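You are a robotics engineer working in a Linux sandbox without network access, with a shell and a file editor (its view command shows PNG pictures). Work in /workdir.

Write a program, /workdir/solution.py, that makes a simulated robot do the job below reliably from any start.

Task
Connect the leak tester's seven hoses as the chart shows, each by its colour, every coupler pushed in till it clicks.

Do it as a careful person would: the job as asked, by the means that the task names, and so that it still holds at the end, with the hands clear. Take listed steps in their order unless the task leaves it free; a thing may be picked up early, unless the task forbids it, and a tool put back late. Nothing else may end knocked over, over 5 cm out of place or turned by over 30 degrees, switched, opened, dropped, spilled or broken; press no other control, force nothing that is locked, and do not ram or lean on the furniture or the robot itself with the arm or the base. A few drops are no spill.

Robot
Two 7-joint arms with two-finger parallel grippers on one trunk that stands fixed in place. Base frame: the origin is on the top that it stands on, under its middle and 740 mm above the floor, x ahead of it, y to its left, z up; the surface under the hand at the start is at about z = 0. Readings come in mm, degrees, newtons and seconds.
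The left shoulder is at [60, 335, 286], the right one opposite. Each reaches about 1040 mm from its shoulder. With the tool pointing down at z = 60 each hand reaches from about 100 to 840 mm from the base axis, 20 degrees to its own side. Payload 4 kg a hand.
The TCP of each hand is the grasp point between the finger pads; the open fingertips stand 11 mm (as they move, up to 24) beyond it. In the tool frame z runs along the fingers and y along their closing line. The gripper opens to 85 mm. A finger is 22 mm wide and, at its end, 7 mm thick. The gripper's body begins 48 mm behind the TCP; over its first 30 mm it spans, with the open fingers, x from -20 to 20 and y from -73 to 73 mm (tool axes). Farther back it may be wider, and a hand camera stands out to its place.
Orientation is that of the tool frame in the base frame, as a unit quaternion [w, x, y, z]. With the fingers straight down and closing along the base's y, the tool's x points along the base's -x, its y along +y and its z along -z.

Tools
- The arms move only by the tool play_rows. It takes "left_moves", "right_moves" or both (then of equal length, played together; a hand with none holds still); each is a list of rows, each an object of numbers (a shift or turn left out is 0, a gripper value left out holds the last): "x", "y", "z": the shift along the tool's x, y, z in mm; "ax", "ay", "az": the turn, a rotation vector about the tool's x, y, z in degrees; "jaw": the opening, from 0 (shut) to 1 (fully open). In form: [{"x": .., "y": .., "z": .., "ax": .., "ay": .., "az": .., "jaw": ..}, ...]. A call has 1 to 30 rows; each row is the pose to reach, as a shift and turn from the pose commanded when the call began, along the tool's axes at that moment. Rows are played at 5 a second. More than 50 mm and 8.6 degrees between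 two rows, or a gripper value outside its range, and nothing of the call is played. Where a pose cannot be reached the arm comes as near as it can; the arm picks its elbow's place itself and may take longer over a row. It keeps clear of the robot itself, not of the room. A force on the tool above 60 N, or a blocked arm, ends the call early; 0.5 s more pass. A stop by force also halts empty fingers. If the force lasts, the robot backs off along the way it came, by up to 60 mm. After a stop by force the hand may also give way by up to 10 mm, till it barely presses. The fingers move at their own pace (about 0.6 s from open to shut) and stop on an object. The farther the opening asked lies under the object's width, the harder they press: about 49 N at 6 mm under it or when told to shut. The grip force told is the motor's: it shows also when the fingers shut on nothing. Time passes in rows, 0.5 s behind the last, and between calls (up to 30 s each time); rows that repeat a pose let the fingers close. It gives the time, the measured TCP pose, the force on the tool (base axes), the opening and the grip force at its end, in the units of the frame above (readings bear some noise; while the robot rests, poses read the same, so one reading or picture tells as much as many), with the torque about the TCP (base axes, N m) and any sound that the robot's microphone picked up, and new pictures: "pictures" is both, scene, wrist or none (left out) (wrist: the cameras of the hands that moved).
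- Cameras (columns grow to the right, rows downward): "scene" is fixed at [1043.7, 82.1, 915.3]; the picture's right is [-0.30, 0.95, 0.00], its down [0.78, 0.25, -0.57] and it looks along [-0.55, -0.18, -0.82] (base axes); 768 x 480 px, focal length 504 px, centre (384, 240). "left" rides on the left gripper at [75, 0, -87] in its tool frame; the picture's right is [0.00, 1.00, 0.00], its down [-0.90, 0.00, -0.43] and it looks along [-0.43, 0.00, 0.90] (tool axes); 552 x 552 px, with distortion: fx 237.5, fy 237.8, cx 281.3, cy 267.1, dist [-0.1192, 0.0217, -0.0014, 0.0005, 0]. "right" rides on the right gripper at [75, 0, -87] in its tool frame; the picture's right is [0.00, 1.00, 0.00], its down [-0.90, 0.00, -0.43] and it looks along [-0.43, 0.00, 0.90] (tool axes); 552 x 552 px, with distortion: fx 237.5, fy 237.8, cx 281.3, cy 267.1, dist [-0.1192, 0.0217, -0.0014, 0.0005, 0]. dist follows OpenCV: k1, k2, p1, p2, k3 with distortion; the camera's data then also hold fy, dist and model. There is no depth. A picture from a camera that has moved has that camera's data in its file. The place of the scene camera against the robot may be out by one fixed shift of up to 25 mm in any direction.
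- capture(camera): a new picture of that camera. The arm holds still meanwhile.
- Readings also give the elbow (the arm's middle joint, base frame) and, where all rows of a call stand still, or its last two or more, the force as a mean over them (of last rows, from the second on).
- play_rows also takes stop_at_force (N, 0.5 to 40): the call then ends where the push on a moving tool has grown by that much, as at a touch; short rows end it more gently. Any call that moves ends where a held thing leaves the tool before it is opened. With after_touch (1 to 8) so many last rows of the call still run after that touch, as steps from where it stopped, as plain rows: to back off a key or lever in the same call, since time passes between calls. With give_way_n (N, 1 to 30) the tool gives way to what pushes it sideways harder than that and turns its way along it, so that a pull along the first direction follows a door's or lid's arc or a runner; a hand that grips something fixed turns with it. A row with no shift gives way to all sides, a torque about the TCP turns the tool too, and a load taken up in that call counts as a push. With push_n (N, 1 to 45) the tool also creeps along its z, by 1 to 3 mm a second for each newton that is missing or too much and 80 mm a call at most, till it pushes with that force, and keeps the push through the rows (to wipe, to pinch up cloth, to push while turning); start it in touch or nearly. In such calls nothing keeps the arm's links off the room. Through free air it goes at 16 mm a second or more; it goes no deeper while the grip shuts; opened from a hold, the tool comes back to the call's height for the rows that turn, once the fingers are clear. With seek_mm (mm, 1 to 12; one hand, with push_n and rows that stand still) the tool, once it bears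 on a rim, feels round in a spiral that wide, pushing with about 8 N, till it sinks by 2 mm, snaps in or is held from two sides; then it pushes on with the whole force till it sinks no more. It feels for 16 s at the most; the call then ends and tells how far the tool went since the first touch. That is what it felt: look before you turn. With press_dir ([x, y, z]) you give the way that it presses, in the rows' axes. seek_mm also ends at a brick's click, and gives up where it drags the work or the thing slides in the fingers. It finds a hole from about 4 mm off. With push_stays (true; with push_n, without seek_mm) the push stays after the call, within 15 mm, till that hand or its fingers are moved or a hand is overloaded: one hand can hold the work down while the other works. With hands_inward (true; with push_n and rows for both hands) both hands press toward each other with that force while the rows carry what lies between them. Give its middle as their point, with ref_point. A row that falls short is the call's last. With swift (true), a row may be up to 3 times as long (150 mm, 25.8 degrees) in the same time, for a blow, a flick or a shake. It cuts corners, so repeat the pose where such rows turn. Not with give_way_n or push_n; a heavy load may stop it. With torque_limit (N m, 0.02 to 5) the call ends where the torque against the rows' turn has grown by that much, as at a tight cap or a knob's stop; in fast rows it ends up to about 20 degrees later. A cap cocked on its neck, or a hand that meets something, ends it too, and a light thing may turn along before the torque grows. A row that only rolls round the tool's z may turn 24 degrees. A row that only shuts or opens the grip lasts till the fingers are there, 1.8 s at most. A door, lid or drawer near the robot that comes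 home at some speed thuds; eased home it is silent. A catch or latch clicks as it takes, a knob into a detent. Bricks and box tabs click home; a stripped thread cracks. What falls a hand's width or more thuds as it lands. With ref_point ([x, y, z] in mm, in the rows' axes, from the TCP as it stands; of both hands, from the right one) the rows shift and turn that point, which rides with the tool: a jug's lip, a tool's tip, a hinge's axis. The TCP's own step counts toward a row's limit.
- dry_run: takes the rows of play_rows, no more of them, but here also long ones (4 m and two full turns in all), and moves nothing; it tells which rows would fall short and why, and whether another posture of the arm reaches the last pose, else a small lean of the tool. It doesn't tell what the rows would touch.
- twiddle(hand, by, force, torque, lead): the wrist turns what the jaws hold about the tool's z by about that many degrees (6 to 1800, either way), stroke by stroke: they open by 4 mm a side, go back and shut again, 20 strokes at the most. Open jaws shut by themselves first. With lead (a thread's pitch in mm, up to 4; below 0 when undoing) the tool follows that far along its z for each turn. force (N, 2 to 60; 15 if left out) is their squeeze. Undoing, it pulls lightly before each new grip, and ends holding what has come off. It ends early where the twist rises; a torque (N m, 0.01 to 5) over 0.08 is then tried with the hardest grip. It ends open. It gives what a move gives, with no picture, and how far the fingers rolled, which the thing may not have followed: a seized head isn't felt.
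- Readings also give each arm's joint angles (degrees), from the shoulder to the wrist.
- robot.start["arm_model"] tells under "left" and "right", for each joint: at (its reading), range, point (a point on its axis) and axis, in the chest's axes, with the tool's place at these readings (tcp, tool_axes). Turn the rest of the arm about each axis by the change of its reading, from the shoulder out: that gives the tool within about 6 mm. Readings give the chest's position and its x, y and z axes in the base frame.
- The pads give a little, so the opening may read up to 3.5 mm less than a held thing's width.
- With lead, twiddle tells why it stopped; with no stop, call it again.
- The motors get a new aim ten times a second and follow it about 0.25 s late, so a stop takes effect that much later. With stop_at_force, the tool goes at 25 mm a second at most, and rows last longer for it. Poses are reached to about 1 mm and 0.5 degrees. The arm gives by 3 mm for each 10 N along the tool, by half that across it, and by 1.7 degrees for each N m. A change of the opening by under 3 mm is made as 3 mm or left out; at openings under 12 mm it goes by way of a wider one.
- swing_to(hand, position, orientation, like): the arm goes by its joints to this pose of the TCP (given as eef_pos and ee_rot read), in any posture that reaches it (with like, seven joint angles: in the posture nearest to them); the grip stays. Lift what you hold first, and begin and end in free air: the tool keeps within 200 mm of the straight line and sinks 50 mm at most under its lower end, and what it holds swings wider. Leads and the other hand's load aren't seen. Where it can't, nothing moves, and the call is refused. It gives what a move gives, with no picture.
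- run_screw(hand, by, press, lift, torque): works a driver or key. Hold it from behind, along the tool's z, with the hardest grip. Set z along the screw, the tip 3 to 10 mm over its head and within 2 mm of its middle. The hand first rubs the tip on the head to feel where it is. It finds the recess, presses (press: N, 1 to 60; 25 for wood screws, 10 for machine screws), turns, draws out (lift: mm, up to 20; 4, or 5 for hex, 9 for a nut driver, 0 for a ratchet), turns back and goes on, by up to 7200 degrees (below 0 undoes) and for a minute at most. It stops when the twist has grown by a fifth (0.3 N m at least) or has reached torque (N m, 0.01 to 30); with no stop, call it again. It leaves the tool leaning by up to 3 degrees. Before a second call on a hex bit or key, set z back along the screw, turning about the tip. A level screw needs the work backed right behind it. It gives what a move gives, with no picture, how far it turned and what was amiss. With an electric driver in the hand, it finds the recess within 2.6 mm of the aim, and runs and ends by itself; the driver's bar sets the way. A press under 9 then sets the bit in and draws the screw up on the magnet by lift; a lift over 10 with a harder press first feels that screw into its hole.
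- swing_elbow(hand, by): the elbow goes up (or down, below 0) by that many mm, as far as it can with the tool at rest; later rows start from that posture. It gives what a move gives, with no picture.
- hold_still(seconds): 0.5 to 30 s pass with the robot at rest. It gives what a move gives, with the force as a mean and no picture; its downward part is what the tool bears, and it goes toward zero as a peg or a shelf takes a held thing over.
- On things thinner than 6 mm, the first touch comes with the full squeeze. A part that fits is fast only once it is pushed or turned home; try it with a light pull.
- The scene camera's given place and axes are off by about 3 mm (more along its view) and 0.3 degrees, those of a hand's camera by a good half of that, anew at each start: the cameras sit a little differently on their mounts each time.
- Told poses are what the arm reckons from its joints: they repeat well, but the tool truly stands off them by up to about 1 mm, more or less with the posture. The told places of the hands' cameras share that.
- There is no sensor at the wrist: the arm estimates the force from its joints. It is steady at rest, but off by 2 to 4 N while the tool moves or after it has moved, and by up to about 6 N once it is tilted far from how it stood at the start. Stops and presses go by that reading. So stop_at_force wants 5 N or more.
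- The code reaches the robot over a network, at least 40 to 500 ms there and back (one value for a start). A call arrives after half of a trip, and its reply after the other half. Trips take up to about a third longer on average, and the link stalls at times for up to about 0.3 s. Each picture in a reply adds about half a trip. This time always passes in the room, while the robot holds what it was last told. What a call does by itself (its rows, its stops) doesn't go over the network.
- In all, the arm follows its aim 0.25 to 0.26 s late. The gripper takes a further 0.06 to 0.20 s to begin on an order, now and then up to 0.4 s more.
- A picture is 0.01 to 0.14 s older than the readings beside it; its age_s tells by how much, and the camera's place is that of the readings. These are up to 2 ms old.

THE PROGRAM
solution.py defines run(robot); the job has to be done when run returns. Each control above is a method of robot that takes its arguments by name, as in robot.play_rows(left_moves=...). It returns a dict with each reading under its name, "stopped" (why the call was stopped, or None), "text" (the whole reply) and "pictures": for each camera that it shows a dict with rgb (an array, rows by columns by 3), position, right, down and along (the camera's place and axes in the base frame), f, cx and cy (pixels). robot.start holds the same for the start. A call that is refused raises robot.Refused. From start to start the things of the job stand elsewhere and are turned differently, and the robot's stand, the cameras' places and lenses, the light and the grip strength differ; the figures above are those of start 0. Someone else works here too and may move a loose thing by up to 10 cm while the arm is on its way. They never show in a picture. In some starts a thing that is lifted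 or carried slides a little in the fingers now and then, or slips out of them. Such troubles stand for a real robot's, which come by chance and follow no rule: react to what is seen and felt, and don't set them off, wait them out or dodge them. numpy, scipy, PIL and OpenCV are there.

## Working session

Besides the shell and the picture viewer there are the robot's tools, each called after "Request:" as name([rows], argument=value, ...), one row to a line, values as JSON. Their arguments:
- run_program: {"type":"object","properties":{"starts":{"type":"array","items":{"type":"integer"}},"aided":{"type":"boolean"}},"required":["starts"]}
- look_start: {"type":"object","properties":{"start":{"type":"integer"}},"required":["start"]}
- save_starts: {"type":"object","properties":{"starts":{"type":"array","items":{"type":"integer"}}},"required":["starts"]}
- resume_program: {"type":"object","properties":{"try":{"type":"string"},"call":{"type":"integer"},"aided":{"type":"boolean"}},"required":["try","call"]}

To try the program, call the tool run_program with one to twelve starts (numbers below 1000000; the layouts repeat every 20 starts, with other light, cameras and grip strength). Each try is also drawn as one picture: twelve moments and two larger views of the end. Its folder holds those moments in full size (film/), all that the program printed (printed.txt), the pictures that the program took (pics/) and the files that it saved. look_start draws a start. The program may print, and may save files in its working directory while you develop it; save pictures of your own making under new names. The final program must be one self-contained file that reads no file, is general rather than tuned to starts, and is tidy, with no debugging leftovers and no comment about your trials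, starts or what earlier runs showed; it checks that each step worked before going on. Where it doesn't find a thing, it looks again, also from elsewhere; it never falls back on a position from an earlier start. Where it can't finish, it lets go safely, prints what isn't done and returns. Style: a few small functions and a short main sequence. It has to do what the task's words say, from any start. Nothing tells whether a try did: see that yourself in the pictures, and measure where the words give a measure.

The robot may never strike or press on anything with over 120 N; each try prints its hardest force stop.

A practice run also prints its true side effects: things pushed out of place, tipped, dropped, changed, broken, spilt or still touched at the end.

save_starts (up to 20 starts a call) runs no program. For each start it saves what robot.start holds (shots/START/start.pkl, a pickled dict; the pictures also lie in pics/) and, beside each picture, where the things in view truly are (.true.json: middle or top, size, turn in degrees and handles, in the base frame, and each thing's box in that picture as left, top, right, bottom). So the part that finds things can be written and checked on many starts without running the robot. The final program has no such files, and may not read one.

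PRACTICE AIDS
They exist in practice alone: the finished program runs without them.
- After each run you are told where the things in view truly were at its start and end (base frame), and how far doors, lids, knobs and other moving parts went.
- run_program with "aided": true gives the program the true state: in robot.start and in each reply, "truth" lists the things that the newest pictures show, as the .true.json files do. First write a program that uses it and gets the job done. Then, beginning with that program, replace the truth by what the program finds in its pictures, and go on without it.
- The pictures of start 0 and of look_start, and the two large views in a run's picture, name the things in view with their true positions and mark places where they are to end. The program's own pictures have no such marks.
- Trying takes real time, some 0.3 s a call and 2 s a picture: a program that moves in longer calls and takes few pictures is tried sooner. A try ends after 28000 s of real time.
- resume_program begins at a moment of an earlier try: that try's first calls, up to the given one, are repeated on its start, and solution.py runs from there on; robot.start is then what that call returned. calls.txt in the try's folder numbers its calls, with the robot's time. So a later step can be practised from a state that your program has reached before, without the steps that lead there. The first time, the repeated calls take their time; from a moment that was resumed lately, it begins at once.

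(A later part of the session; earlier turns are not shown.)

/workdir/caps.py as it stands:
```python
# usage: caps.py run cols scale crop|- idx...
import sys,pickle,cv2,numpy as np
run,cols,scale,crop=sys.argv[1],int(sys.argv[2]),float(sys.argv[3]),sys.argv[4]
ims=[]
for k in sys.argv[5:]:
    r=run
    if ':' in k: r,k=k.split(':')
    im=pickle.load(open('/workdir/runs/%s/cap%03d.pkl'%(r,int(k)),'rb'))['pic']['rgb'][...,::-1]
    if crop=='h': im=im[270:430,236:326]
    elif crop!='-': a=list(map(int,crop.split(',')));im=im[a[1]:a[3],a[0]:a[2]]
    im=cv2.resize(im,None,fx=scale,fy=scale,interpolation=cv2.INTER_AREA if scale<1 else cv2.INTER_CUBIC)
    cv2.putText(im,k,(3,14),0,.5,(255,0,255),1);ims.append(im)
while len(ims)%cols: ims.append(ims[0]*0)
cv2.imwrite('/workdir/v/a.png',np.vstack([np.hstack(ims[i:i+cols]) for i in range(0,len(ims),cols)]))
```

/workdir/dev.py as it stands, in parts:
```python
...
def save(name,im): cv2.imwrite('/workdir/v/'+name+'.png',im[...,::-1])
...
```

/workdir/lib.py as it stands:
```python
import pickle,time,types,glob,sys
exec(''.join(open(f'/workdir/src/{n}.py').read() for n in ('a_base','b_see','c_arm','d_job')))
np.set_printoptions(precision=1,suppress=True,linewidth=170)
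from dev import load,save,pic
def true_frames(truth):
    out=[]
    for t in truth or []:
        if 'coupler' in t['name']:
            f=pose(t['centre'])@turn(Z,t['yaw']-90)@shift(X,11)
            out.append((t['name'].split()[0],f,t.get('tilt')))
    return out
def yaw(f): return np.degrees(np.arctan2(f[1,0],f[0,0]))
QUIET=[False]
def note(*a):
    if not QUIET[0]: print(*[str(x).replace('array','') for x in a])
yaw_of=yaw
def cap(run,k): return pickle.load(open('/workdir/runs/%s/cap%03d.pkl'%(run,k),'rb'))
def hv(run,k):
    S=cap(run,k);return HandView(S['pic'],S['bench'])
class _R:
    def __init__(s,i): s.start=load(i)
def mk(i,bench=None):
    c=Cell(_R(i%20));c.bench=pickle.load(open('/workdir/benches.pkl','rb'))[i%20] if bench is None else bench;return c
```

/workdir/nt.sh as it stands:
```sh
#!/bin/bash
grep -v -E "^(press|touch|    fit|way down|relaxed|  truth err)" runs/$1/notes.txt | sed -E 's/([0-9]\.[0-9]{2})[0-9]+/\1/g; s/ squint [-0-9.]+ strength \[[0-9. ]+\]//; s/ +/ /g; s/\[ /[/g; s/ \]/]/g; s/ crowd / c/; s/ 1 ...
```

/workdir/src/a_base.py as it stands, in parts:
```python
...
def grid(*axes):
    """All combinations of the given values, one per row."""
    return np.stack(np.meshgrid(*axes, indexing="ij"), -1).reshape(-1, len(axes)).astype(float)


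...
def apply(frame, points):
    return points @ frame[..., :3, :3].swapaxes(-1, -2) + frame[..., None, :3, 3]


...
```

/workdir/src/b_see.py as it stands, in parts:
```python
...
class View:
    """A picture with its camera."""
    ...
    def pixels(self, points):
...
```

```bash
cd /workdir; for s in 2 8 11; do echo "--- $s"; ./nt.sh 017_start$s ; done
```

```text
--- 2
[6,8] [85 -26 8]y-29 [60 -71 8]y-29|[10,12] [164 98 8]y25 [144 139 8]y28|[14,16] [183 266 8]y-41 [162 238 8]y-27|[18,20] [75 211 8]y-4 [75 264 8]y-1|[22,24] [62 358 8]y-5 [66 410 8]y-5|[26,28] [98 541 8]y21 [79 589 8]y21|[30,32] [131 746 8]y-2 [130 694 8]y-2
== orange 0|[34,36] [66 410 8]y-5 [63 358 8]y-5|PLUGGED 10
== orange 0|[68,70] [90 439 8]y45|PLUGGED 7
== blue 0|[101,103] [83 -24 8]y-28 [58 -70 8]y-28|PLUGGED 2
== blue 0|[134,136] [86 2 8]y43|PLUGGED 0
== green 0|[167,169] [73 213 8]y-4 [73 266 8]y-2|PLUGGED 8
== green 0|[196,198] [71 275 8]y47|PLUGGED 6
== yellow 0|[226,228] [77 590 8]y21 [96 542 8]y21|PLUGGED 9
== yellow 0|[257,259] [64 580 8]y-31|p 12 l X c0.00|p 12 Sr [6.4 3.3] [0 0 10 2] c0.00|shut -0.1 4 a-14 26|lay down 90 550 0 3.1|!! regrip
== yellow 1|[274,276] [96 593 8]y-49|PLUGGED 12
== red 0|[305,307] [127 696 8]y-2 [129 748 8]y-2|p 11 l X c0.00|p 13 l X c0.34|p 11 Sl [8.7 12.9] [25 0 -20 2] c0.04|shut 0.4 3.7 a14 26|lay down 90 606 -25 5.4|!! regrip
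== red 1|[323,325] [88 587 8]y5 [121 733 8]y-45|PLUGGED 11
== red 0|[358,360] [118 733 8]y-61|p 13 l X c0.00|p 13 Sr [15.7 7.1] [0 0 30 2] c0.03|shut 0.2 3.7 a27 26|lay down 75 703 -50 10|!! regrip
== red 1|[375,377] [75 706 8]y-41|PLUGGED 13
== white 0|[409,411] [144 139 8]y31 [165 99 8]y26|PLUGGED 1
== white 0|[439,441] [66 137 8]y-29|p 3 r [inf 8.7] [0 4 35 0] c0.00|[444] hover [4. -0.5] -2 0.4|shut -0.5 15.2 a-27 30|[454] port [3. -2.6] 0.95|lay down 90 186 0 2.3|!! the coupler does not find the hole
== white 1|!! the right arm was stopped: stopped (right hand): the force on the tool passed its limit at 77 N
== white 2|!! the right arm was stopped: stopped (right hand): the force on the tool passed its limit at 89 N
== white 3|!! the right arm was stopped: stopped (right hand): the force on the tool passed its limit at 98 N
== white 4|!! the right arm was stopped: stopped (right hand): the force on the tool passed its limit at 104 N
== white 5|!! the right arm was stopped: stopped (right hand): the force on the tool passed its limit at 96 N
== black 0|!! the right arm was stopped: stopped (right hand): the force on the tool passed its limit at 89 N
== black 1|!! the right arm was stopped: stopped (right hand): the force on the tool passed its limit at 84 N
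== black 2|!! the right arm was stopped: stopped (right hand): the force on the tool passed its limit at 72 N
== black 3|!! the right arm was stopped: stopped (right hand): the force on the tool passed its limit at 77 N
== black 4|!! the right arm was stopped: stopped (right hand): the force on the tool passed its limit at 80 N
== black 5|!! the right arm was stopped: stopped (right hand): the force on the tool passed its limit at 81 N|
--- 8
[4,6] [160 46 8]y18 [175 -4 8]y18|[8,10] [87 118 8]y-22 [107 166 8]y-21|[12,14] [100 221 8]y-13 [111 271 8]y-13|[16,18] [116 397 8]y24 [137 350 8]y24|[20,22] [127 464 8]y7 [120 515 8]y8|[24,26] [159 558 8]y11 [148 609 8]y11|[28,30] [222 690 8]y1 [223 640 8]y5
== white 0|[32,34] [87 118 8]y-22 [107 166 8]y-21|PLUGGED 1
== white 0|[63,65] [101 163 8]y-48|PLUGGED 3
== black 0|[93,95] [113 271 8]y-14 [102 221 8]y-12|PLUGGED 5
== black 0|[122,124] [57 202 8]y20|PLUGGED 4
== orange 0|[151,153] [122 515 8]y8 [130 464 8]y7|PLUGGED 7
== orange 0|[182,184] [104 500 8]y-51|PLUGGED 10
== green 0|[213,215] [139 351 8]y24 [118 398 8]y24|PLUGGED 6
== green 0|[243,245] [68 418 8]y-31|p 8 l X c0.00|p 8 Sr [6.1 3.7] [0 0 10 3] c0.00|shut -0.8 3.9 a-14 26|lay down 105 463 -25 2.8|!! regrip
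== green 1|[260,262] [130 467 8]y-68|PLUGGED 8
== yellow 0|[290,292] [161 559 8]y11 [150 609 8]y11|PLUGGED 9
== yellow 0|[323,325] [118 604 8]y-59|PLUGGED 12
== blue 0|[354,356] [163 46 8]y17 [179 -3 8]y18|PLUGGED 2
== blue 0|[384,386] [156 -2 8]y76|PLUGGED 0
== red 0|[414,416] [223 690 8]y2 [225 641 8]y5|p 13 l X c0.00|p 11 l X c0.00|p 11 Sr [10.8 5.8] [25 0 -30 1] c0.00|shut 0.3 3.6 a14 26|lay down 90 581 25 6.3|!! regrip
== red 1|[432,434] [92 575 8]y30 [84 707 8]y-11|PLUGGED 13
== red 0|[464,466] [89 578 8]y48|PLUGGED 11|
--- 11
[4,6] [145 34 8]y-34 [120 -12 8]y-30|[8,10] [61 60 8]y-31 [88 104 8]y-31|[12,14] [80 205 8]y-2 [79 256 8]y-3|[16,18] [95 365 8]y-25 [73 318 8]y-25|[20,22] [150 470 8]y4 [154 418 8]y4|[24,26] [134 593 8]y-10 [126 542 8]y-10|[28,30] [109 717 8]y28 [85 762 8]y28
== white 0|[32,34] [61 60 8]y-32 [88 104 8]y-32|PLUGGED 3
== white 0|[67,69] [56 19 8]y23|PLUGGED 1
== black 0|[97,99] [80 206 8]y-2 [79 257 8]y-3|PLUGGED 5
== black 0|[128,130] [59 200 8]y24|p 4 r [inf 11.3] [0 4 10 0] c0.00|[132] hover [-0.2 -0.8] 0 0.73|shut -0.2 15.6 a14 30|lay down 90 205 0 2.5|!! the right arm was stopped: stopped (right hand): the arm was blocked (upper arm on something outside)
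== black 1|[151,153] [60 193 8]y28|PLUGGED 4
== green 0|[182,184] [95 365 8]y-24 [73 319 8]y-25|PLUGGED 8
== green 0|[214,216] [84 321 8]y42|PLUGGED 6
== red 0|[244,246] [84 763 8]y29 [109 717 8]y29|PLUGGED 11
== red 0|[276,278] [92 733 8]y-51|PLUGGED 13
== yellow 0|[307,309] [134 592 8]y-10 [125 541 8]y-11|PLUGGED 12
== yellow 0|[335,337] [105 554 8]y52|PLUGGED 9
== blue 0|[367,369] [120 -4 8]y0 [153 119 8]y-37|PLUGGED 0
== blue 0|[398,400]|[402,404]|[406,408]|[410,412]|[414,416]|!! no loose blue coupler in sight
== blue 1|[418,420]|[422,424]|[426,428]|[430,432]|[434,436]|!! no loose blue coupler in sight
== blue 2|[438,440]|[442,444]|[446,448]|[450,452]|[454,456]|!! no loose blue coupler in sight
== blue 3|[458,460]|[462,464]|[466,468]|[470,472]|[474,476]|!! no loose blue coupler in sight
== blue 4|[478,480] [18 -7 32]y0t-2|p 2 r [inf 13.1] [0 -4 10 0] c0.03|p 2 Sr [inf 5.4] [-25 0 10 2] c0.00|shut 0.3 3.2 a14 26|lay down 105 38 0 10.7|!! regrip
== blue 5|[495,497] [20 -4 34]y6t4|p 2 r [inf 18.1] [0 4 10 0] c0.06|[499] hover [-2.3 4.3] -7 0.62|!! something is in the fingers' way
== orange 0|[506,508] [150 470 8]y3 [154 419 8]y3|PLUGGED 10
== orange 0|[539,541] [128 423 8]y68|p 7 l [15.3 15.4] [0 0 5 0] c0.27|[545] hover [2.5 -0.2] -1 0.67|!! something is in the fingers' way
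== orange 1|[554,556] [125 425 8]y68|p 7 l [12.9 12.9] [0 0 5 0] c0.07|[560] hover [2.8 0.] 1 0.72|!! something is in the fingers' way
== orange 2|[571,573] [124 424 8]y68|p 7 r [13.8 12.6] [0 0 0 0] c0.03|p 7 Sl [4.8 9.4] [0 0 30 1] c0.00|shut -0.2 3.6 a-14 26|lay down 120 484 50 6.5|!! regrip
== orange 3|[588,590] [93 434 8]y51|PLUGGED 7
== blue 6|[623,625]|[627,629]|[631,633]|[635,637]|[639,641]|!! no loose blue coupler in sight
== blue 7|[643,645]|[647,649]|[651,653]|[655,657]|[659,661]|!! no loose blue coupler in sight
== blue 8|[663,665]|[667,669]|[671,673]|[675,677]|[679,681]|!! no loose blue coupler in sight|not connected: [2] tries 25 pops 0|
```

```bash
cd /workdir; python caps.py 017_start2 4 1 40,0,512,330 409 439 444 454 017_start11:4 017_start11:32 017_start11:67 017_start11:367 017_start11:371 017_start11:381 017_start11:398 017_start11:478 2>&1 | tail -1; ls runs/017_start11/cap3[67]* runs/017_start11/cap38*;  sed -n 454,482p runs/017_start2/log.txt | cut -c1-200; tail -n 8 runs/017_start8/log.txt | cut -c1-200; sed -n 140,146p runs/017_start11/log.txt | cut -c1-200;  sed -n 236,243p runs/017_start10/log.txt | cut -c1-200
```

```text
FileNotFoundError: [Errno 2] No such file or directory: '/workdir/runs/017_start11/cap381.pkl'
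runs/017_start11/cap367.pkl
runs/017_start11/cap369.pkl
runs/017_start11/cap371.pkl
runs/017_start11/cap383.pkl
454 captu r 810.6 [ 58.8 158.4  65.7] [-10  44 -22 114 -15  50 -46] [-11.7 -21.5 -11.7] 15.2  
455 swing r 812.3 [ 51.1 158.2  72.4] [ -9  43 -22 115 -15  50 -46] [ -7.3 -15.2 -10.9] 15.2  []
456 play_ r 814.6 [ 47.6 159.7  73.4] [ -8  42 -22 115 -15  49 -47] [  8.6 -17.8  -9.5] 15.2  []
457 swing r 815.7 [ 48.2 161.1  66.8] [ -8  43 -21 114 -16  50 -46] [ -4.1 -10.7  -7. ] 15.2  []
458 play_ r 817.5 [ 47.5 161.5  67.3] [ -7  42 -21 115 -16  49 -46] [ 10.6 -14.9  -7.2] 15.2  []
459 swing r 818.6 [ 49.  161.6  63.9] [ -7  44 -20 114 -16  50 -45] [-3.4 -9.3 -6.8] 15.2  []
460 play_ r 820.4 [ 47.4 162.3  64.8] [ -6  43 -20 115 -17  49 -45] [ 10.5 -13.1  -4.7] 15.2  []
461 swing r 821.5 [ 47.8 160.9  69.6] [ -8  43 -22 114 -16  50 -46] [ -5.8 -11.4  -8.7] 15.2  []
462 play_ r 823.3 [ 47.5 161.1  69.9] [ -7  42 -21 115 -16  49 -47] [ 10.8 -16.2  -7.8] 15.2  []
463 swing r 824.4 [ 47.8 162.8  66.4] [ -7  43 -20 114 -17  50 -45] [ -5.8 -12.   -8. ] 15.2  []
464 play_ r 826.2 [ 47.5 163.3  66.8] [ -6  42 -20 115 -17  49 -46] [ 10.6 -16.4  -6.9] 15.2  []
465 swing r 827.2 [ 48.9 159.3  67. ] [ -8  43 -21 114 -15  50 -46] [-3.9 -8.  -6.1] 15.2  []
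466 play_ r 829.0 [ 47.4 160.   67.9] [ -7  42 -21 115 -16  49 -46] [  9.5 -11.6  -5.6] 15.2  []
467 swing r 830.1 [ 49.2 162.5  61.3] [ -7  44 -20 114 -16  49 -45] [-3.8 -9.5 -5.6] 15.2  []
468 play_ r 831.9 [ 47.3 163.1  61.9] [ -6  43 -20 115 -16  48 -46] [  9.9 -11.1  -5. ] 15.2  []
469 swing r 833.1 [ 47.7 160.   72. ] [ -9  43 -23 115 -15  50 -47] [ -3.9 -13.2  -9.8] 15.2  []
470 play_ r 834.8 [ 47.4 160.2  72.5] [ -9  42 -23 115 -15  49 -48] [ 10.1 -16.7  -7.6] 15.2  []
471 swing r 836.0 [ 60.5 157.8  66.1] [ -8  44 -19 114 -16  51 -44] [-13.  -16.  -12.2] 15.2  []
472 play_ r 839.8 [ 60.5 157.8  66.1] [ -8  43 -19 114 -16  51 -44] [-12.9 -15.8 -12.2] 15.2  []
473 play_ r 842.3 [ 67.  162.   49.6] [-14  46 -22 116 -19  44 -35] [-5.  -3.5 -2.9] 15.2 stopped in row 5 (right hand): the force on the tool changed by as muc []
474 play_ r 844.1 [ 66.9 162.2  30.7] [-13  49 -22 116 -19  42 -35] [-4.8 -2.   1.8] 15.2  []
475 play_ r 846.8 [ 66.1 160.   32.9] [-14  48 -22 117 -19  42 -35] [ 1.1 -0.1 -0.8] 30.1  []
476 play_ r 849.5 [ 69.8 147.1  69.4] [-18  44 -22 118 -21  47 -33] [-4.7 -1.5 -4.4] 30.1 stopped in row 4 (right hand): the force on the tool passed its limit  []
477 play_ r 851.3 [ 68.  147.4  68. ] [-18  44 -22 119 -22  46 -32] [-4.6  1.6 -3. ] 59.5  []
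478 swing r 854.5 [ 63.7 127.9  74.5] [  9  32  -3 122 -19  46 -42] [-14.    4.2 -13.3] 60.5  []
479 swing r 856.5 [ 54.5 122.1  87.4] [ 26  25  10 129 -20  39 -46] [ -7.4   0.9 -16.1] 60.8 stopped (right hand): the force on the tool passed its limit at 77 N ( []
480 swing r 858.4 [ 46.8 119.7  97.6] [ 34  20  16 132 -22  36 -47] [ -2.1  -4.5 -16.9] 61.1 stopped (right hand): the force on the tool passed its limit at 89 N ( []
481 swing r 860.1 [ 42.9 110.9 100.8] [ 41  19  22 134 -21  35 -48] [ -2.8  -2.3 -21. ] 60.1 stopped (right hand): the force on the tool passed its limit at 98 N ( []
482 swing r 861.7 [ 40.8 107.4 103.1] [ 46  18  26 135 -21  35 -48] [ -2.8  -1.8 -24. ] 60.1 stopped (right hand): the force on the tool passed its limit at 104 N  []
493 play_ l 797.8 [ 26.3 595.3  66.5] [ 40  50  32  83 -21  49  39] [27.3  3.2 -5.2] 16.1  []
494 play_ l 799.9 [ 22.  595.6  66.8] [ 40  50  32  83 -20  49  39] [22.6 -0.  -0.9] 16.1  ['heard: snap']
495 swing l 800.9 [ 21.9 595.6  66.8] [ 40  50  32  83 -20  49  39] [ 0.2 -0.6 -1.5] 16.1  []
496 play_ l 802.2 [ 21.9 595.6  66.8] [ 40  50  32  83 -20  49  39] [-0.3 -0.6 -1.7] 30.4  []
497 play_ l 803.5 [ 21.6 585.1 129.6] [ 42  45  34  81 -17  56  37] [-0.8 -0.3 -2. ] 30.4  []
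498 play_ l 804.9 [ 21.6 585.  128.9] [ 42  45  34  81 -17  56  37] [-1.7  0.  -0.6] 60.3  []
499 swing l 807.6 [-39.9 658.9 309. ] [ 20  26  21  76 -12  68  37] [-2.1 -1.1 -1.7] 60.3  []
500 swing l 809.5 [-169.2  684.3  407.9] [  2  12  13  76 -10  79  33] [ 1.8  2.1 -2.5] 60.1 stopped (left hand): the force on the tool passed its limit at 74 N (t []
140 swing r 245.5 [111.  163.5 109.4] [ 9 47 -4 75 18 65  2] [-0.2  0.2 -2. ] 15.6  []
141 swing r 248.5 [ 45.4 231.3 108.1] [ -5  54 -40  73  31  81 -36] [ 1.5  0.5 -1.8] 15.6  []
142 swing r 249.8 [ 62.3 222.4 104.8] [ -8  54 -44  76  36  77 -40] [-0.6  1.6 -1.1] 15.6  []
143 swing r 252.1 [ 61.4 222.   95.3] [ -9  54 -44  78  38  74 -41] [-1.2  0.7 -2.7] 15.6 stopped (right hand): the arm was blocked (upper arm on something outs ['the right upper arm leant on somethin
144 play_ r 255.1 [ 61.5 222.   95.1] [ -9  54 -44  78  38  74 -41] [-1.2  0.7 -2.7] 15.6  ['hardest press of base, trunk or arm so far: 65 N']
145 play_ r 257.3 [ 78.7 216.4  85.3] [-11  56 -45  76  37  72 -37] [ 0.2  0.7 -1.7] 15.6 stopped in row 4 (right hand): the arm was blocked (upper arm on somet ['the right upper arm leant on somethin
146 play_ r 259.2 [ 83.4 213.7  77.4] [-11  56 -44  77  38  70 -38] [ 0.3  0.3 -1.2] 15.6 stopped in row 6 (right hand): the arm was blocked (upper arm on somet ['the right upper arm leant on somethin
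236 play_ r 367.2 [ 61.1 167.2  29.8] [ 22  44  -1 110  -9  51 -20] [2.1 1.3 4.5] 29.5  []
237 play_ r 368.4 [ 61.4 165.7  29. ] [ 22  44  -1 109  -9  51 -20] [4.4 0.1 1.8] 15.7  []
238 play_ r 369.7 [ 66.8 172.3  80.7] [ 24  36   0 110  -7  56 -24] [  4.1  -0.6 -56.3] 15.7  []
239 swing r 371.0 [ 66.9 171.1  73.8] [ 24  37   1 109  -8  56 -28] [  7.5   1.3 -21.7] 15.7 stopped (right hand): the force on the tool passed its limit at 65 N ( []
240 play_ r 374.3 [ 67.  171.1  73.8] [ 24  37   1 109  -8  56 -28] [  8.3   1.6 -21.7] 15.7  []
241 play_ r 378.8 [ 95.7 261.1  54.3] [ 19  48   0  91 -15  65 -30] [ 1.5 -1.5  1.4] 15.7  []
242 play_ r 380.1 [ 94.5 261.6  37.6] [ 19  50   0  91 -16  63 -29] [ 0.1 -2.2  3.7] 15.7  []
243 play_ r 381.3 [ 94.5 262.3  37.1] [ 19  50   0  91 -16  63 -29] [-0.4 -1.6  2.9] 30.1  []
```

```bash
cd /workdir; python caps.py 017_start2 4 1 40,0,512,330 409 439 444 454 017_start11:4 017_start11:67 017_start11:367 017_start11:371 017_start11:383 017_start11:398 017_start11:478 017_start10:227; grep -h -c "leant" runs/017_*/log.txt | tr '\n' ' '; grep -h "leant" runs/017_start11/log.txt | head -1; grep -h -o -E "heard: [a-z, ]*" runs/017_*/log.txt | sort | uniq -c; sed -n 372,385p runs/017_start11/log.txt | cut -c1-130
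```

```text
0 0 0 7 0 0 0 0 0 0 0 0 143 swing r 252.1 [ 61.4 222.   95.3] [ -9  54 -44  78  38  74 -41] [-1.2  0.7 -2.7] 15.6 stopped (right hand): the arm was blocked (upper arm on something outs ['the right upper arm leant on something, up to 66 N', 'hardest press of base, trunk or arm so far: 65 N']
    158 heard: snap
372 play_ r 649.7 [129.7  -4.  114.8] [-29  55 -37  64  31  75  -7] [-0.4  0.4 -2.2] 0.0  ['hardest press of base, trunk or arm so
373 swing r 650.9 [128.4 -20.6  87.4] [-30  57 -36  66  32  72  -5] [-0.3 -0.1 -1.1] 0.0  ['hardest press of base, trunk or arm so
374 play_ r 653.6 [124.4 -20.9  47.3] [-30  60 -34  68  33  67  -6] [ 0.5 -0.8  0.1] 0.0  ['hardest press of base, trunk or arm so
375 play_ r 654.9 [124.1  -7.   47.4] [-29  59 -34  69  33  66  -7] [-0.6 -0.5 -1. ] 30.0  ['hardest press of base, trunk or arm s
376 play_ r 656.7 [122.3  -6.3  24.8] [-28  61 -34  70  34  64  -8] [-0.7 -0.1 -2.1] 30.0  ['hardest press of base, trunk or arm s
377 play_ r 658.2 [122.7  -6.4  25.5] [-28  61 -34  70  34  64  -8] [-0.1  0.9 -1.4] 15.2  ['hardest press of base, trunk or arm s
378 play_ r 659.9 [122.4  -7.2 105.8] [-29  55 -36  67  31  73  -6] [ 0.2 -0.7 -2.4] 15.2  ['hardest press of base, trunk or arm s
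379 swing r 663.4 [ 258.6 -284.6  307.5] [-24  47  -7  52  40  49  21] [ 0.2 -1.2 -2.7] 15.2  ['hardest press of base, trunk or ar
380 swing r 666.1 [ 165.8 -143.7  247.6] [ 5 42 30 69 11 56 44] [-0.9 -0.7 -2.2] 15.2  ['hardest press of base, trunk or arm so fa
381 swing r 669.5 [ 60.7  -0.4 102.4] [ 12  49  47  85 -35  67  41] [ 0.8 -0.7 -0.8] 15.2  ['hardest press of base, trunk or arm s
382 swing r 670.8 [60.8  0.  67.2] [ 10  51  43  87 -35  62  41] [ 0.3  1.  -0.8] 15.2  ['hardest press of base, trunk or arm so f
383 captu r 670.8 [60.8  0.  67.2] [ 10  51  43  87 -35  62  41] [ 0.3  1.  -0.8] 15.2  
384 swing r 672.8 [51.6  0.2 74.6] [  9  49  41  88 -32  60  40] [-0.5  0.4 -1.5] 15.2  ['hardest press of base, trunk or arm so f
385 play_ r 675.2 [40.8 -0.3 75.1] [ 10  47  40  92 -32  58  41] [10.  -0.4 -3.3] 15.2  ['hardest press of base, trunk or arm so f
```

View /workdir/v/a.png

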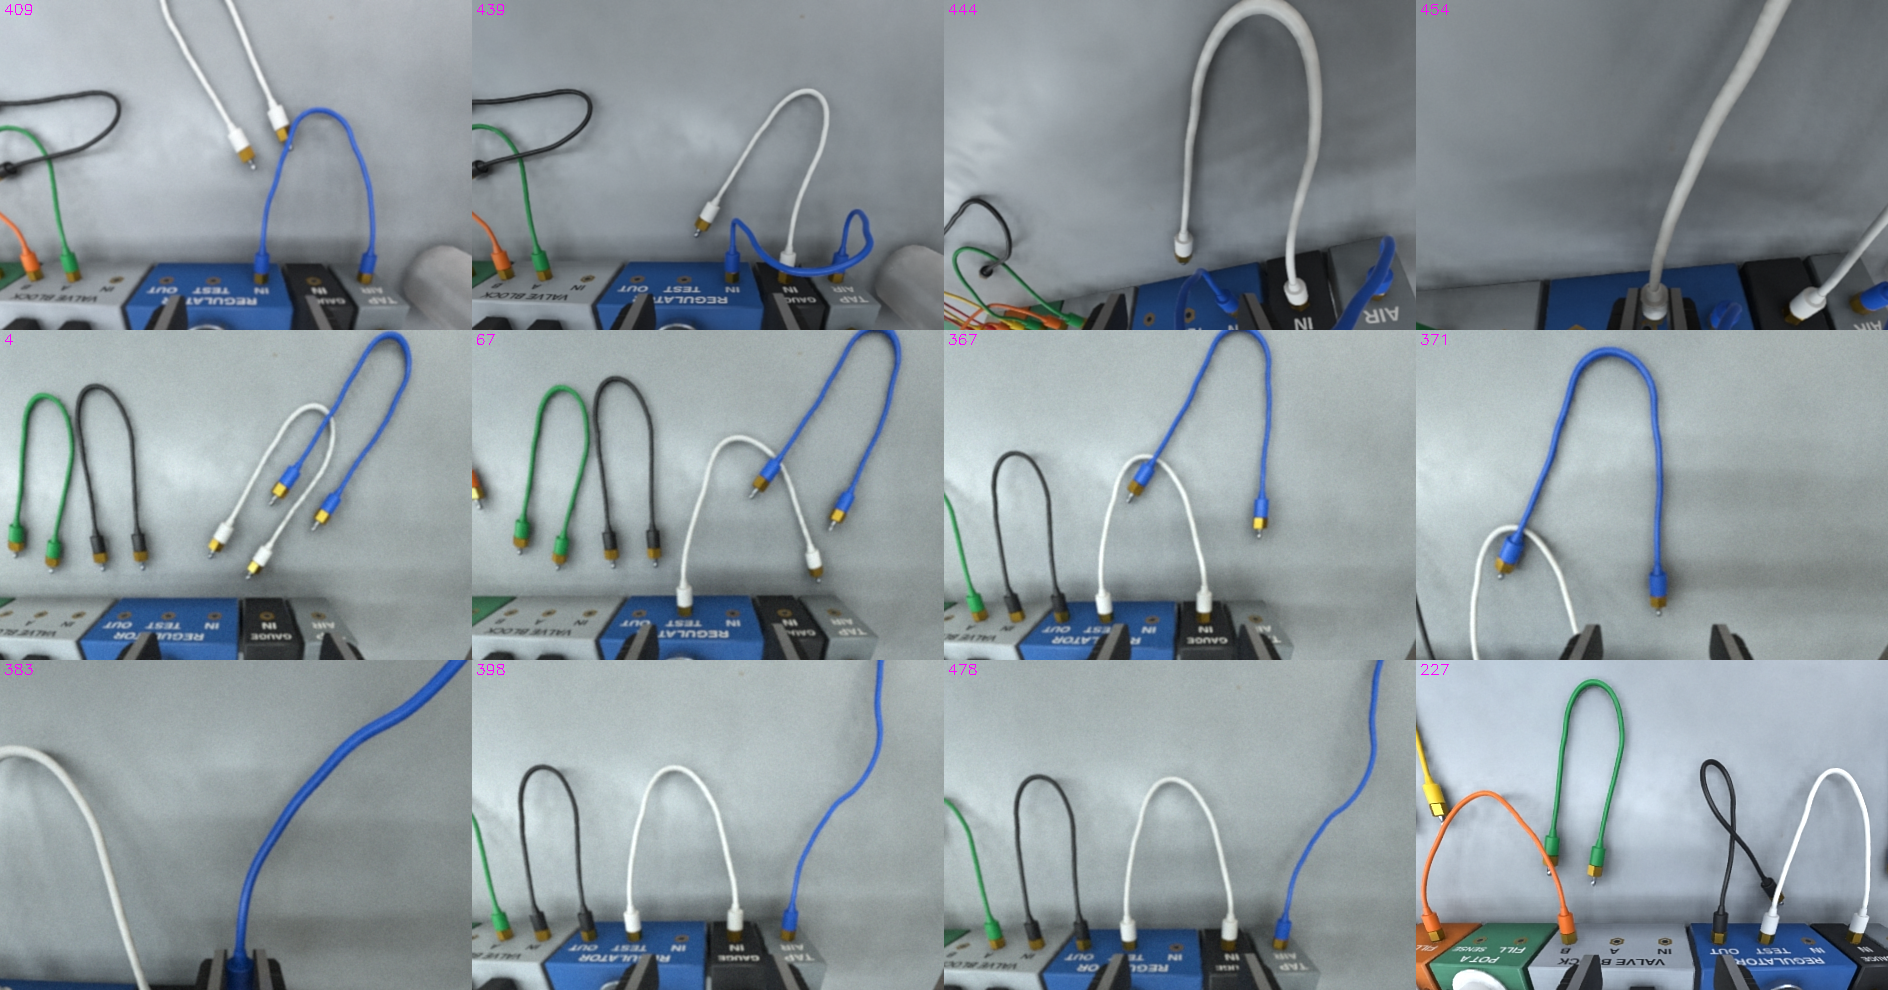

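View /workdir/runs/017_start8/film.png

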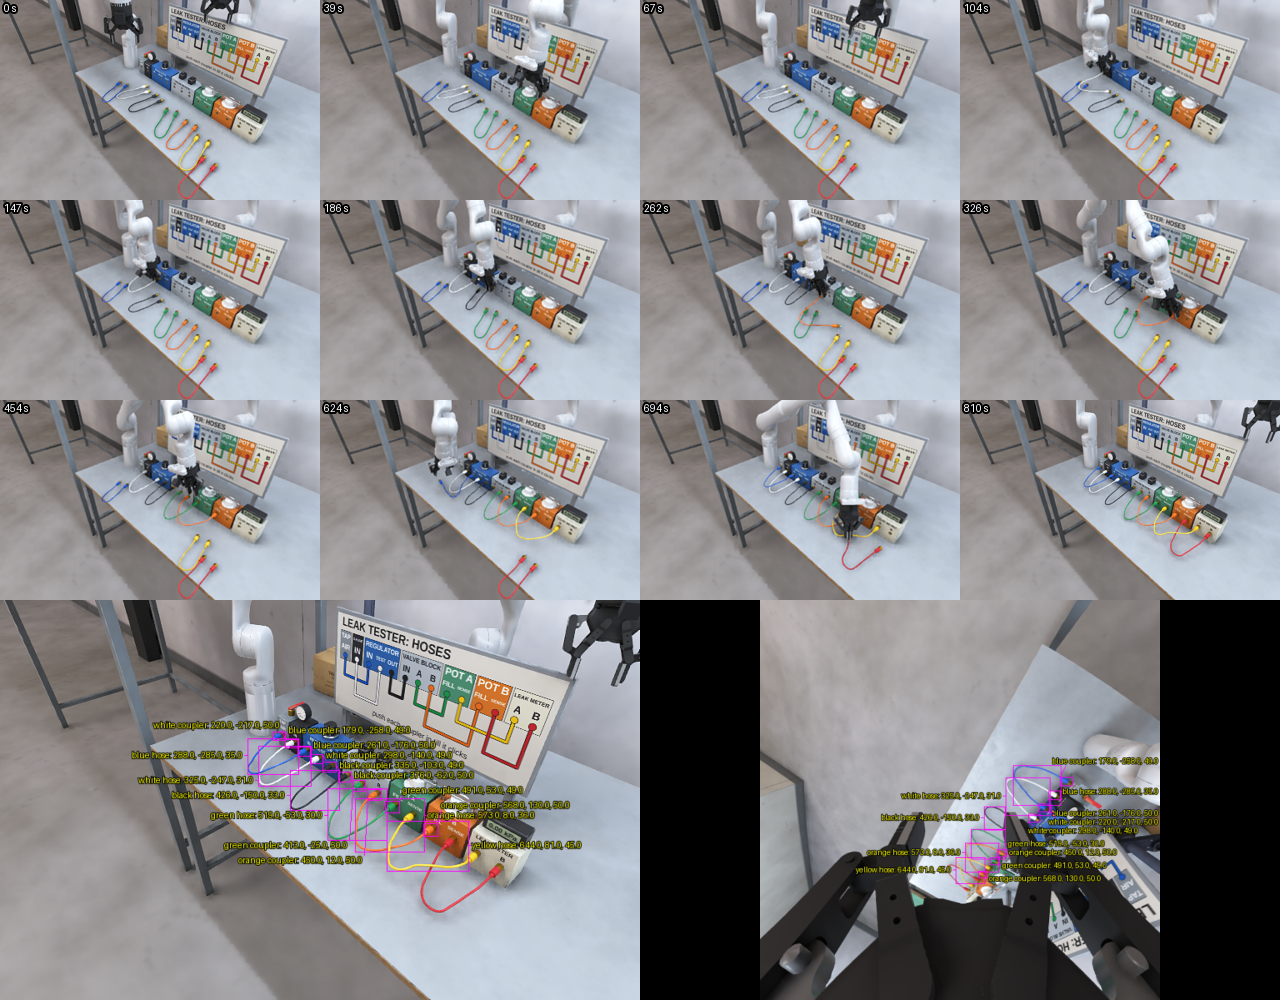

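```bash
cd /workdir; python caps.py 017_start1 4 1 40,0,512,330 293 327 340 357 374 626 017_start6:465 017_start6:483 017_start6:497 017_start6:513 017_start6:547 017_start6:660 017_start9:246 017_start9:279 017_start4:125 017_start11:539
```

```text
(no output)
```

View /workdir/v/a.png

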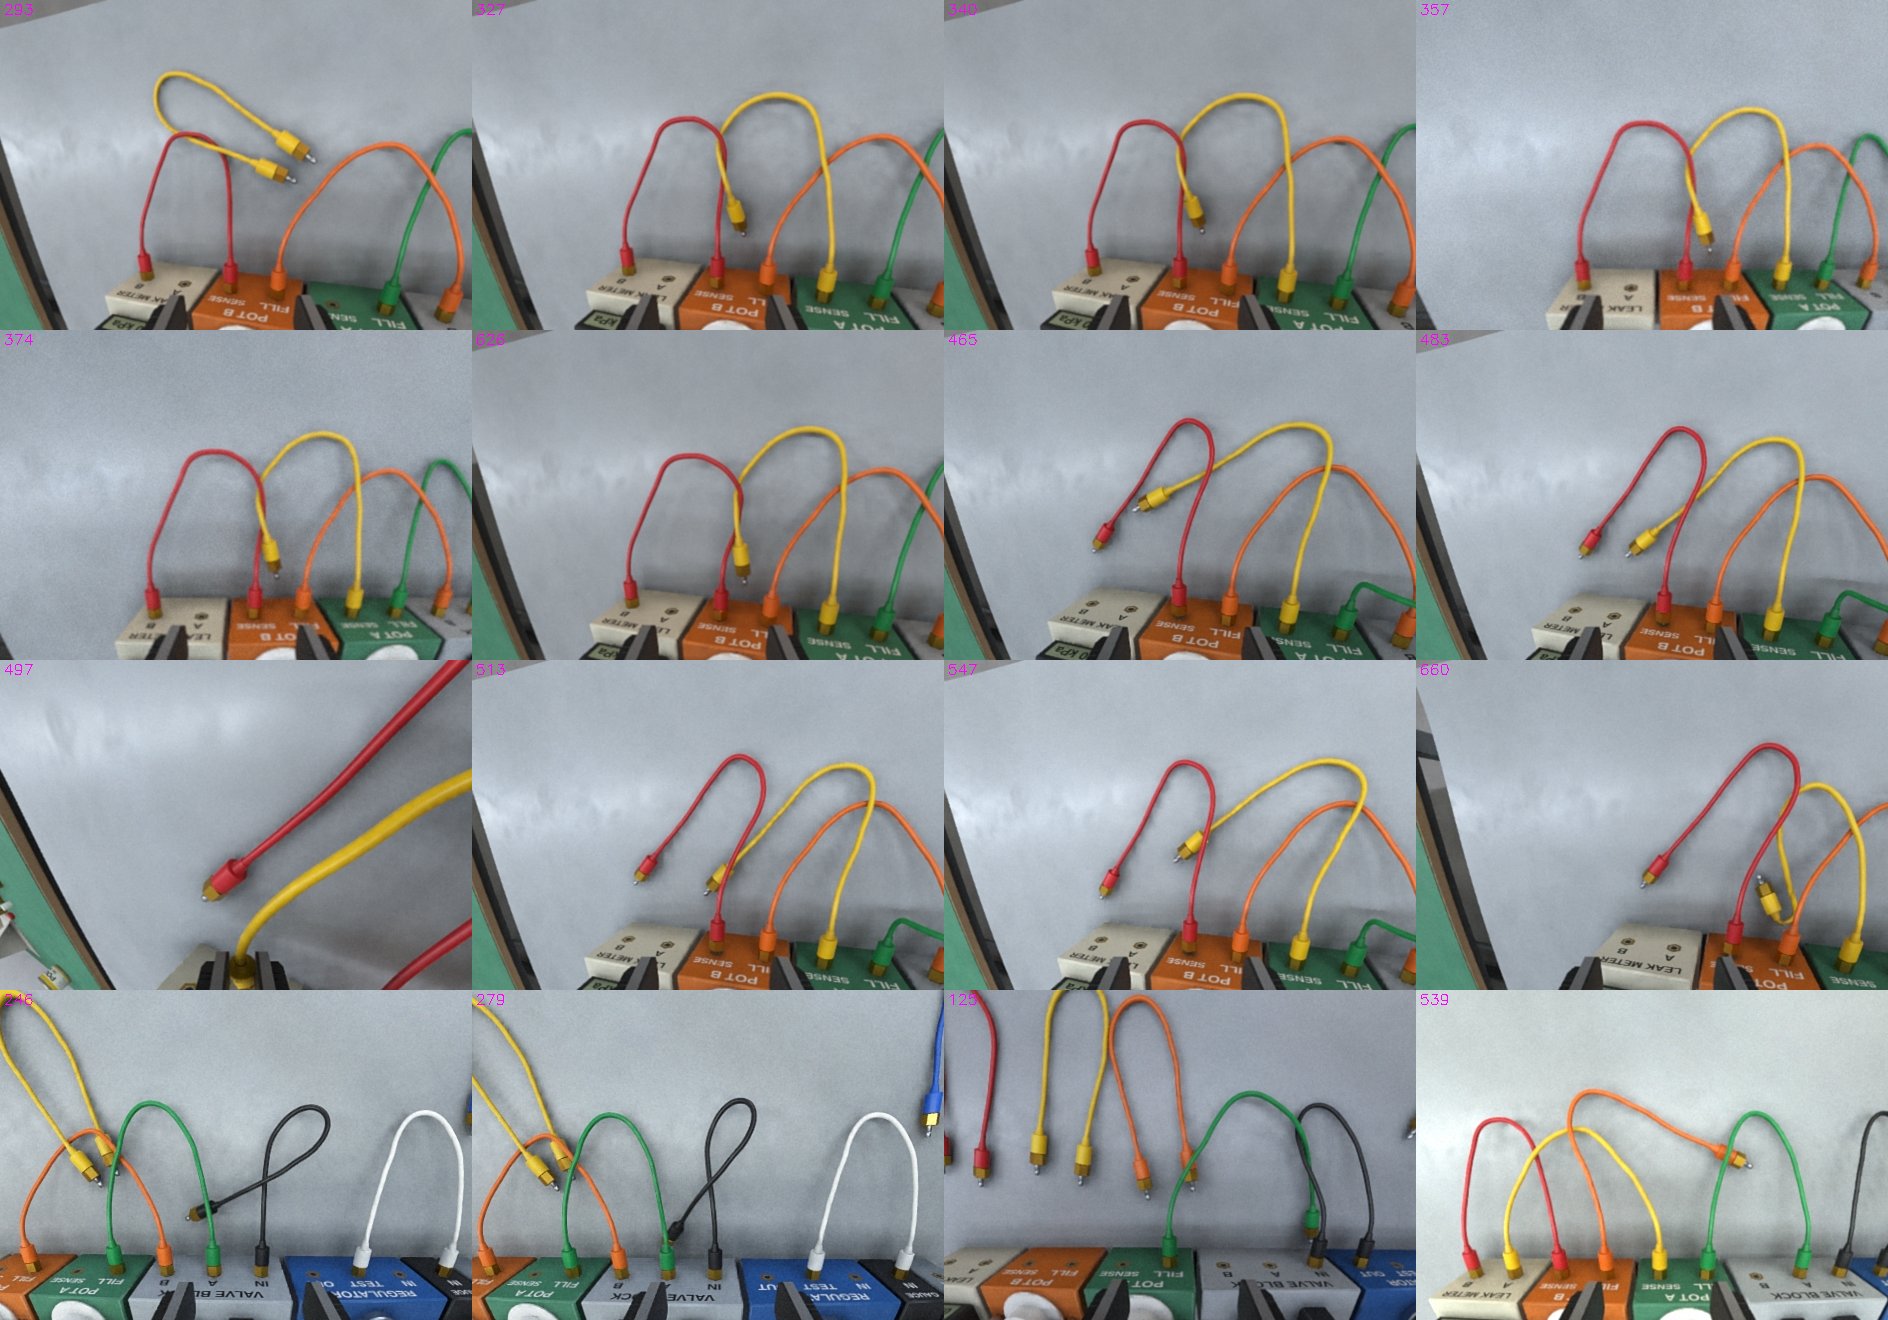

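```bash
cd /workdir; ./nt.sh 017_start9 v| grep -m1 "== black"; ./nt.sh 017_start10 v| grep -m1 "== black"; python caps.py 017_start9 4 1 40,0,512,330 12 017_start10:12 017_start10:184 017_start10:201 017_start2:14 017_start0:25 017_start7:21 017_start7:284 017_start3:218 017_start3:235 017_start3:270 017_start3:400
```

```text
== black 0|[217,219] [132 240 8]y-24 [133 203 8]y19|p 4 r [13.2 1.8] [0 0 10 0] c0.00|p 5 r [14.2 1.6] [0 0 10 0] c0.00|[221] hover [0. -0.2] -1 0.76|shut -0.1 15.1 a14 30|[231] port [7.7 -5.] 1.19|PLUGGED 5
== black 0|[155,157] [83 246 8]y-8 [101 273 8]y-47|p 5 r [12.6 1.8] [0 0 10 0] c0.00|p 4 r [12.2 2.2] [0 0 10 0] c0.00|[159] hover [-1.2 -2.3] 1 0.69|shut -0.1 15.7 a-14 22|[169] port [0.8 0.5] 1.22|PLUGGED 4
```

View /workdir/v/a.png

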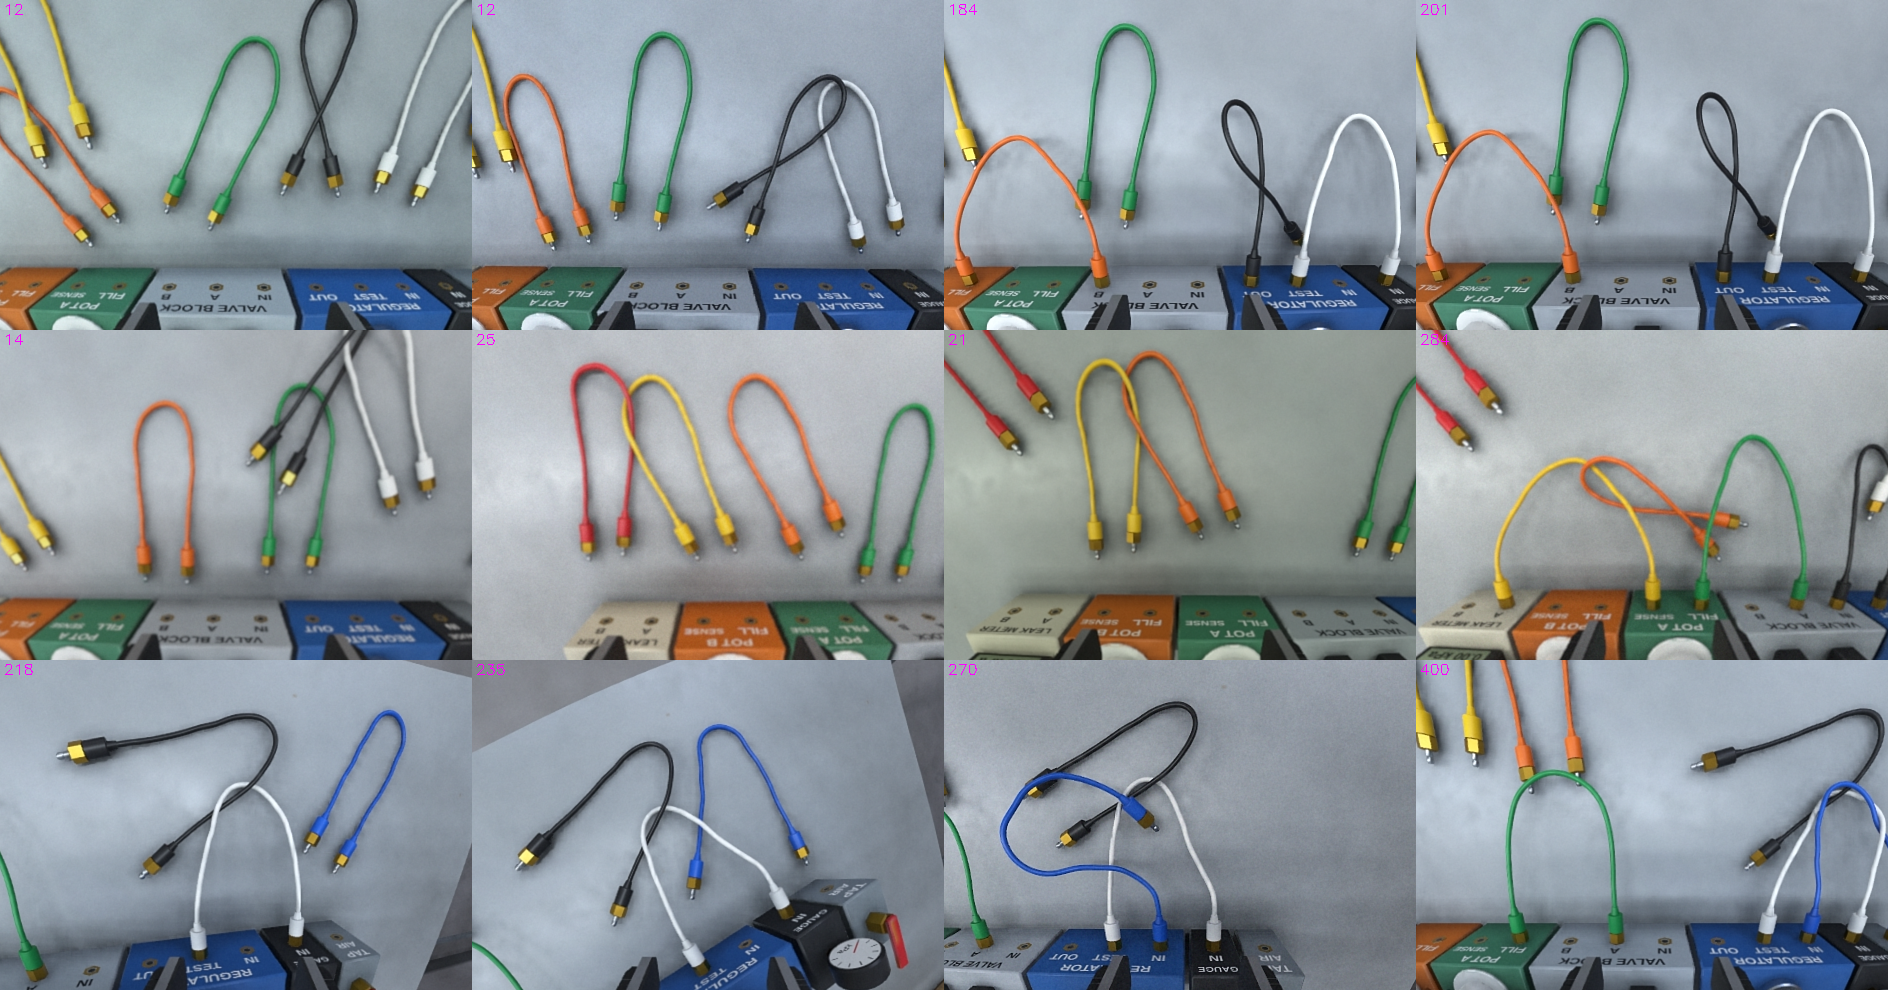

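```bash
cd /workdir; cat > z1.py <<'E'
from lib import *
ims=[]
for run,k,d,s in (('017_start0',25,205,670),('017_start7',21,215,565),('017_start10',12,195,170),('017_start11',4,180,0),('017_start2',14,235,230),('017_start3',8,190,200),('017_start1',23,230,610),('017_start4',12,200,310),('017_start9',20,200,540),('017_start4',20,220,490)):
    S=cap(run,k);v=View(S['pic']);a=np.arange(-75,75,.4)
    P=apply(S['bench'],grid(d-a,s-a,[5])).reshape(len(a),len(a),3)
    im=cv2.remap(v.rgb,v.pixels(P),None,cv2.INTER_CUBIC).clip(0,255).astype(np.uint8)
    cv2.putText(im,run[4:],(3,14),0,.5,(255,0,255),1);ims.append(im)
save('a',np.vstack([np.hstack(ims[:5]),np.hstack(ims[5:])]))
E
python z1.py
```

```text
(no output)
```

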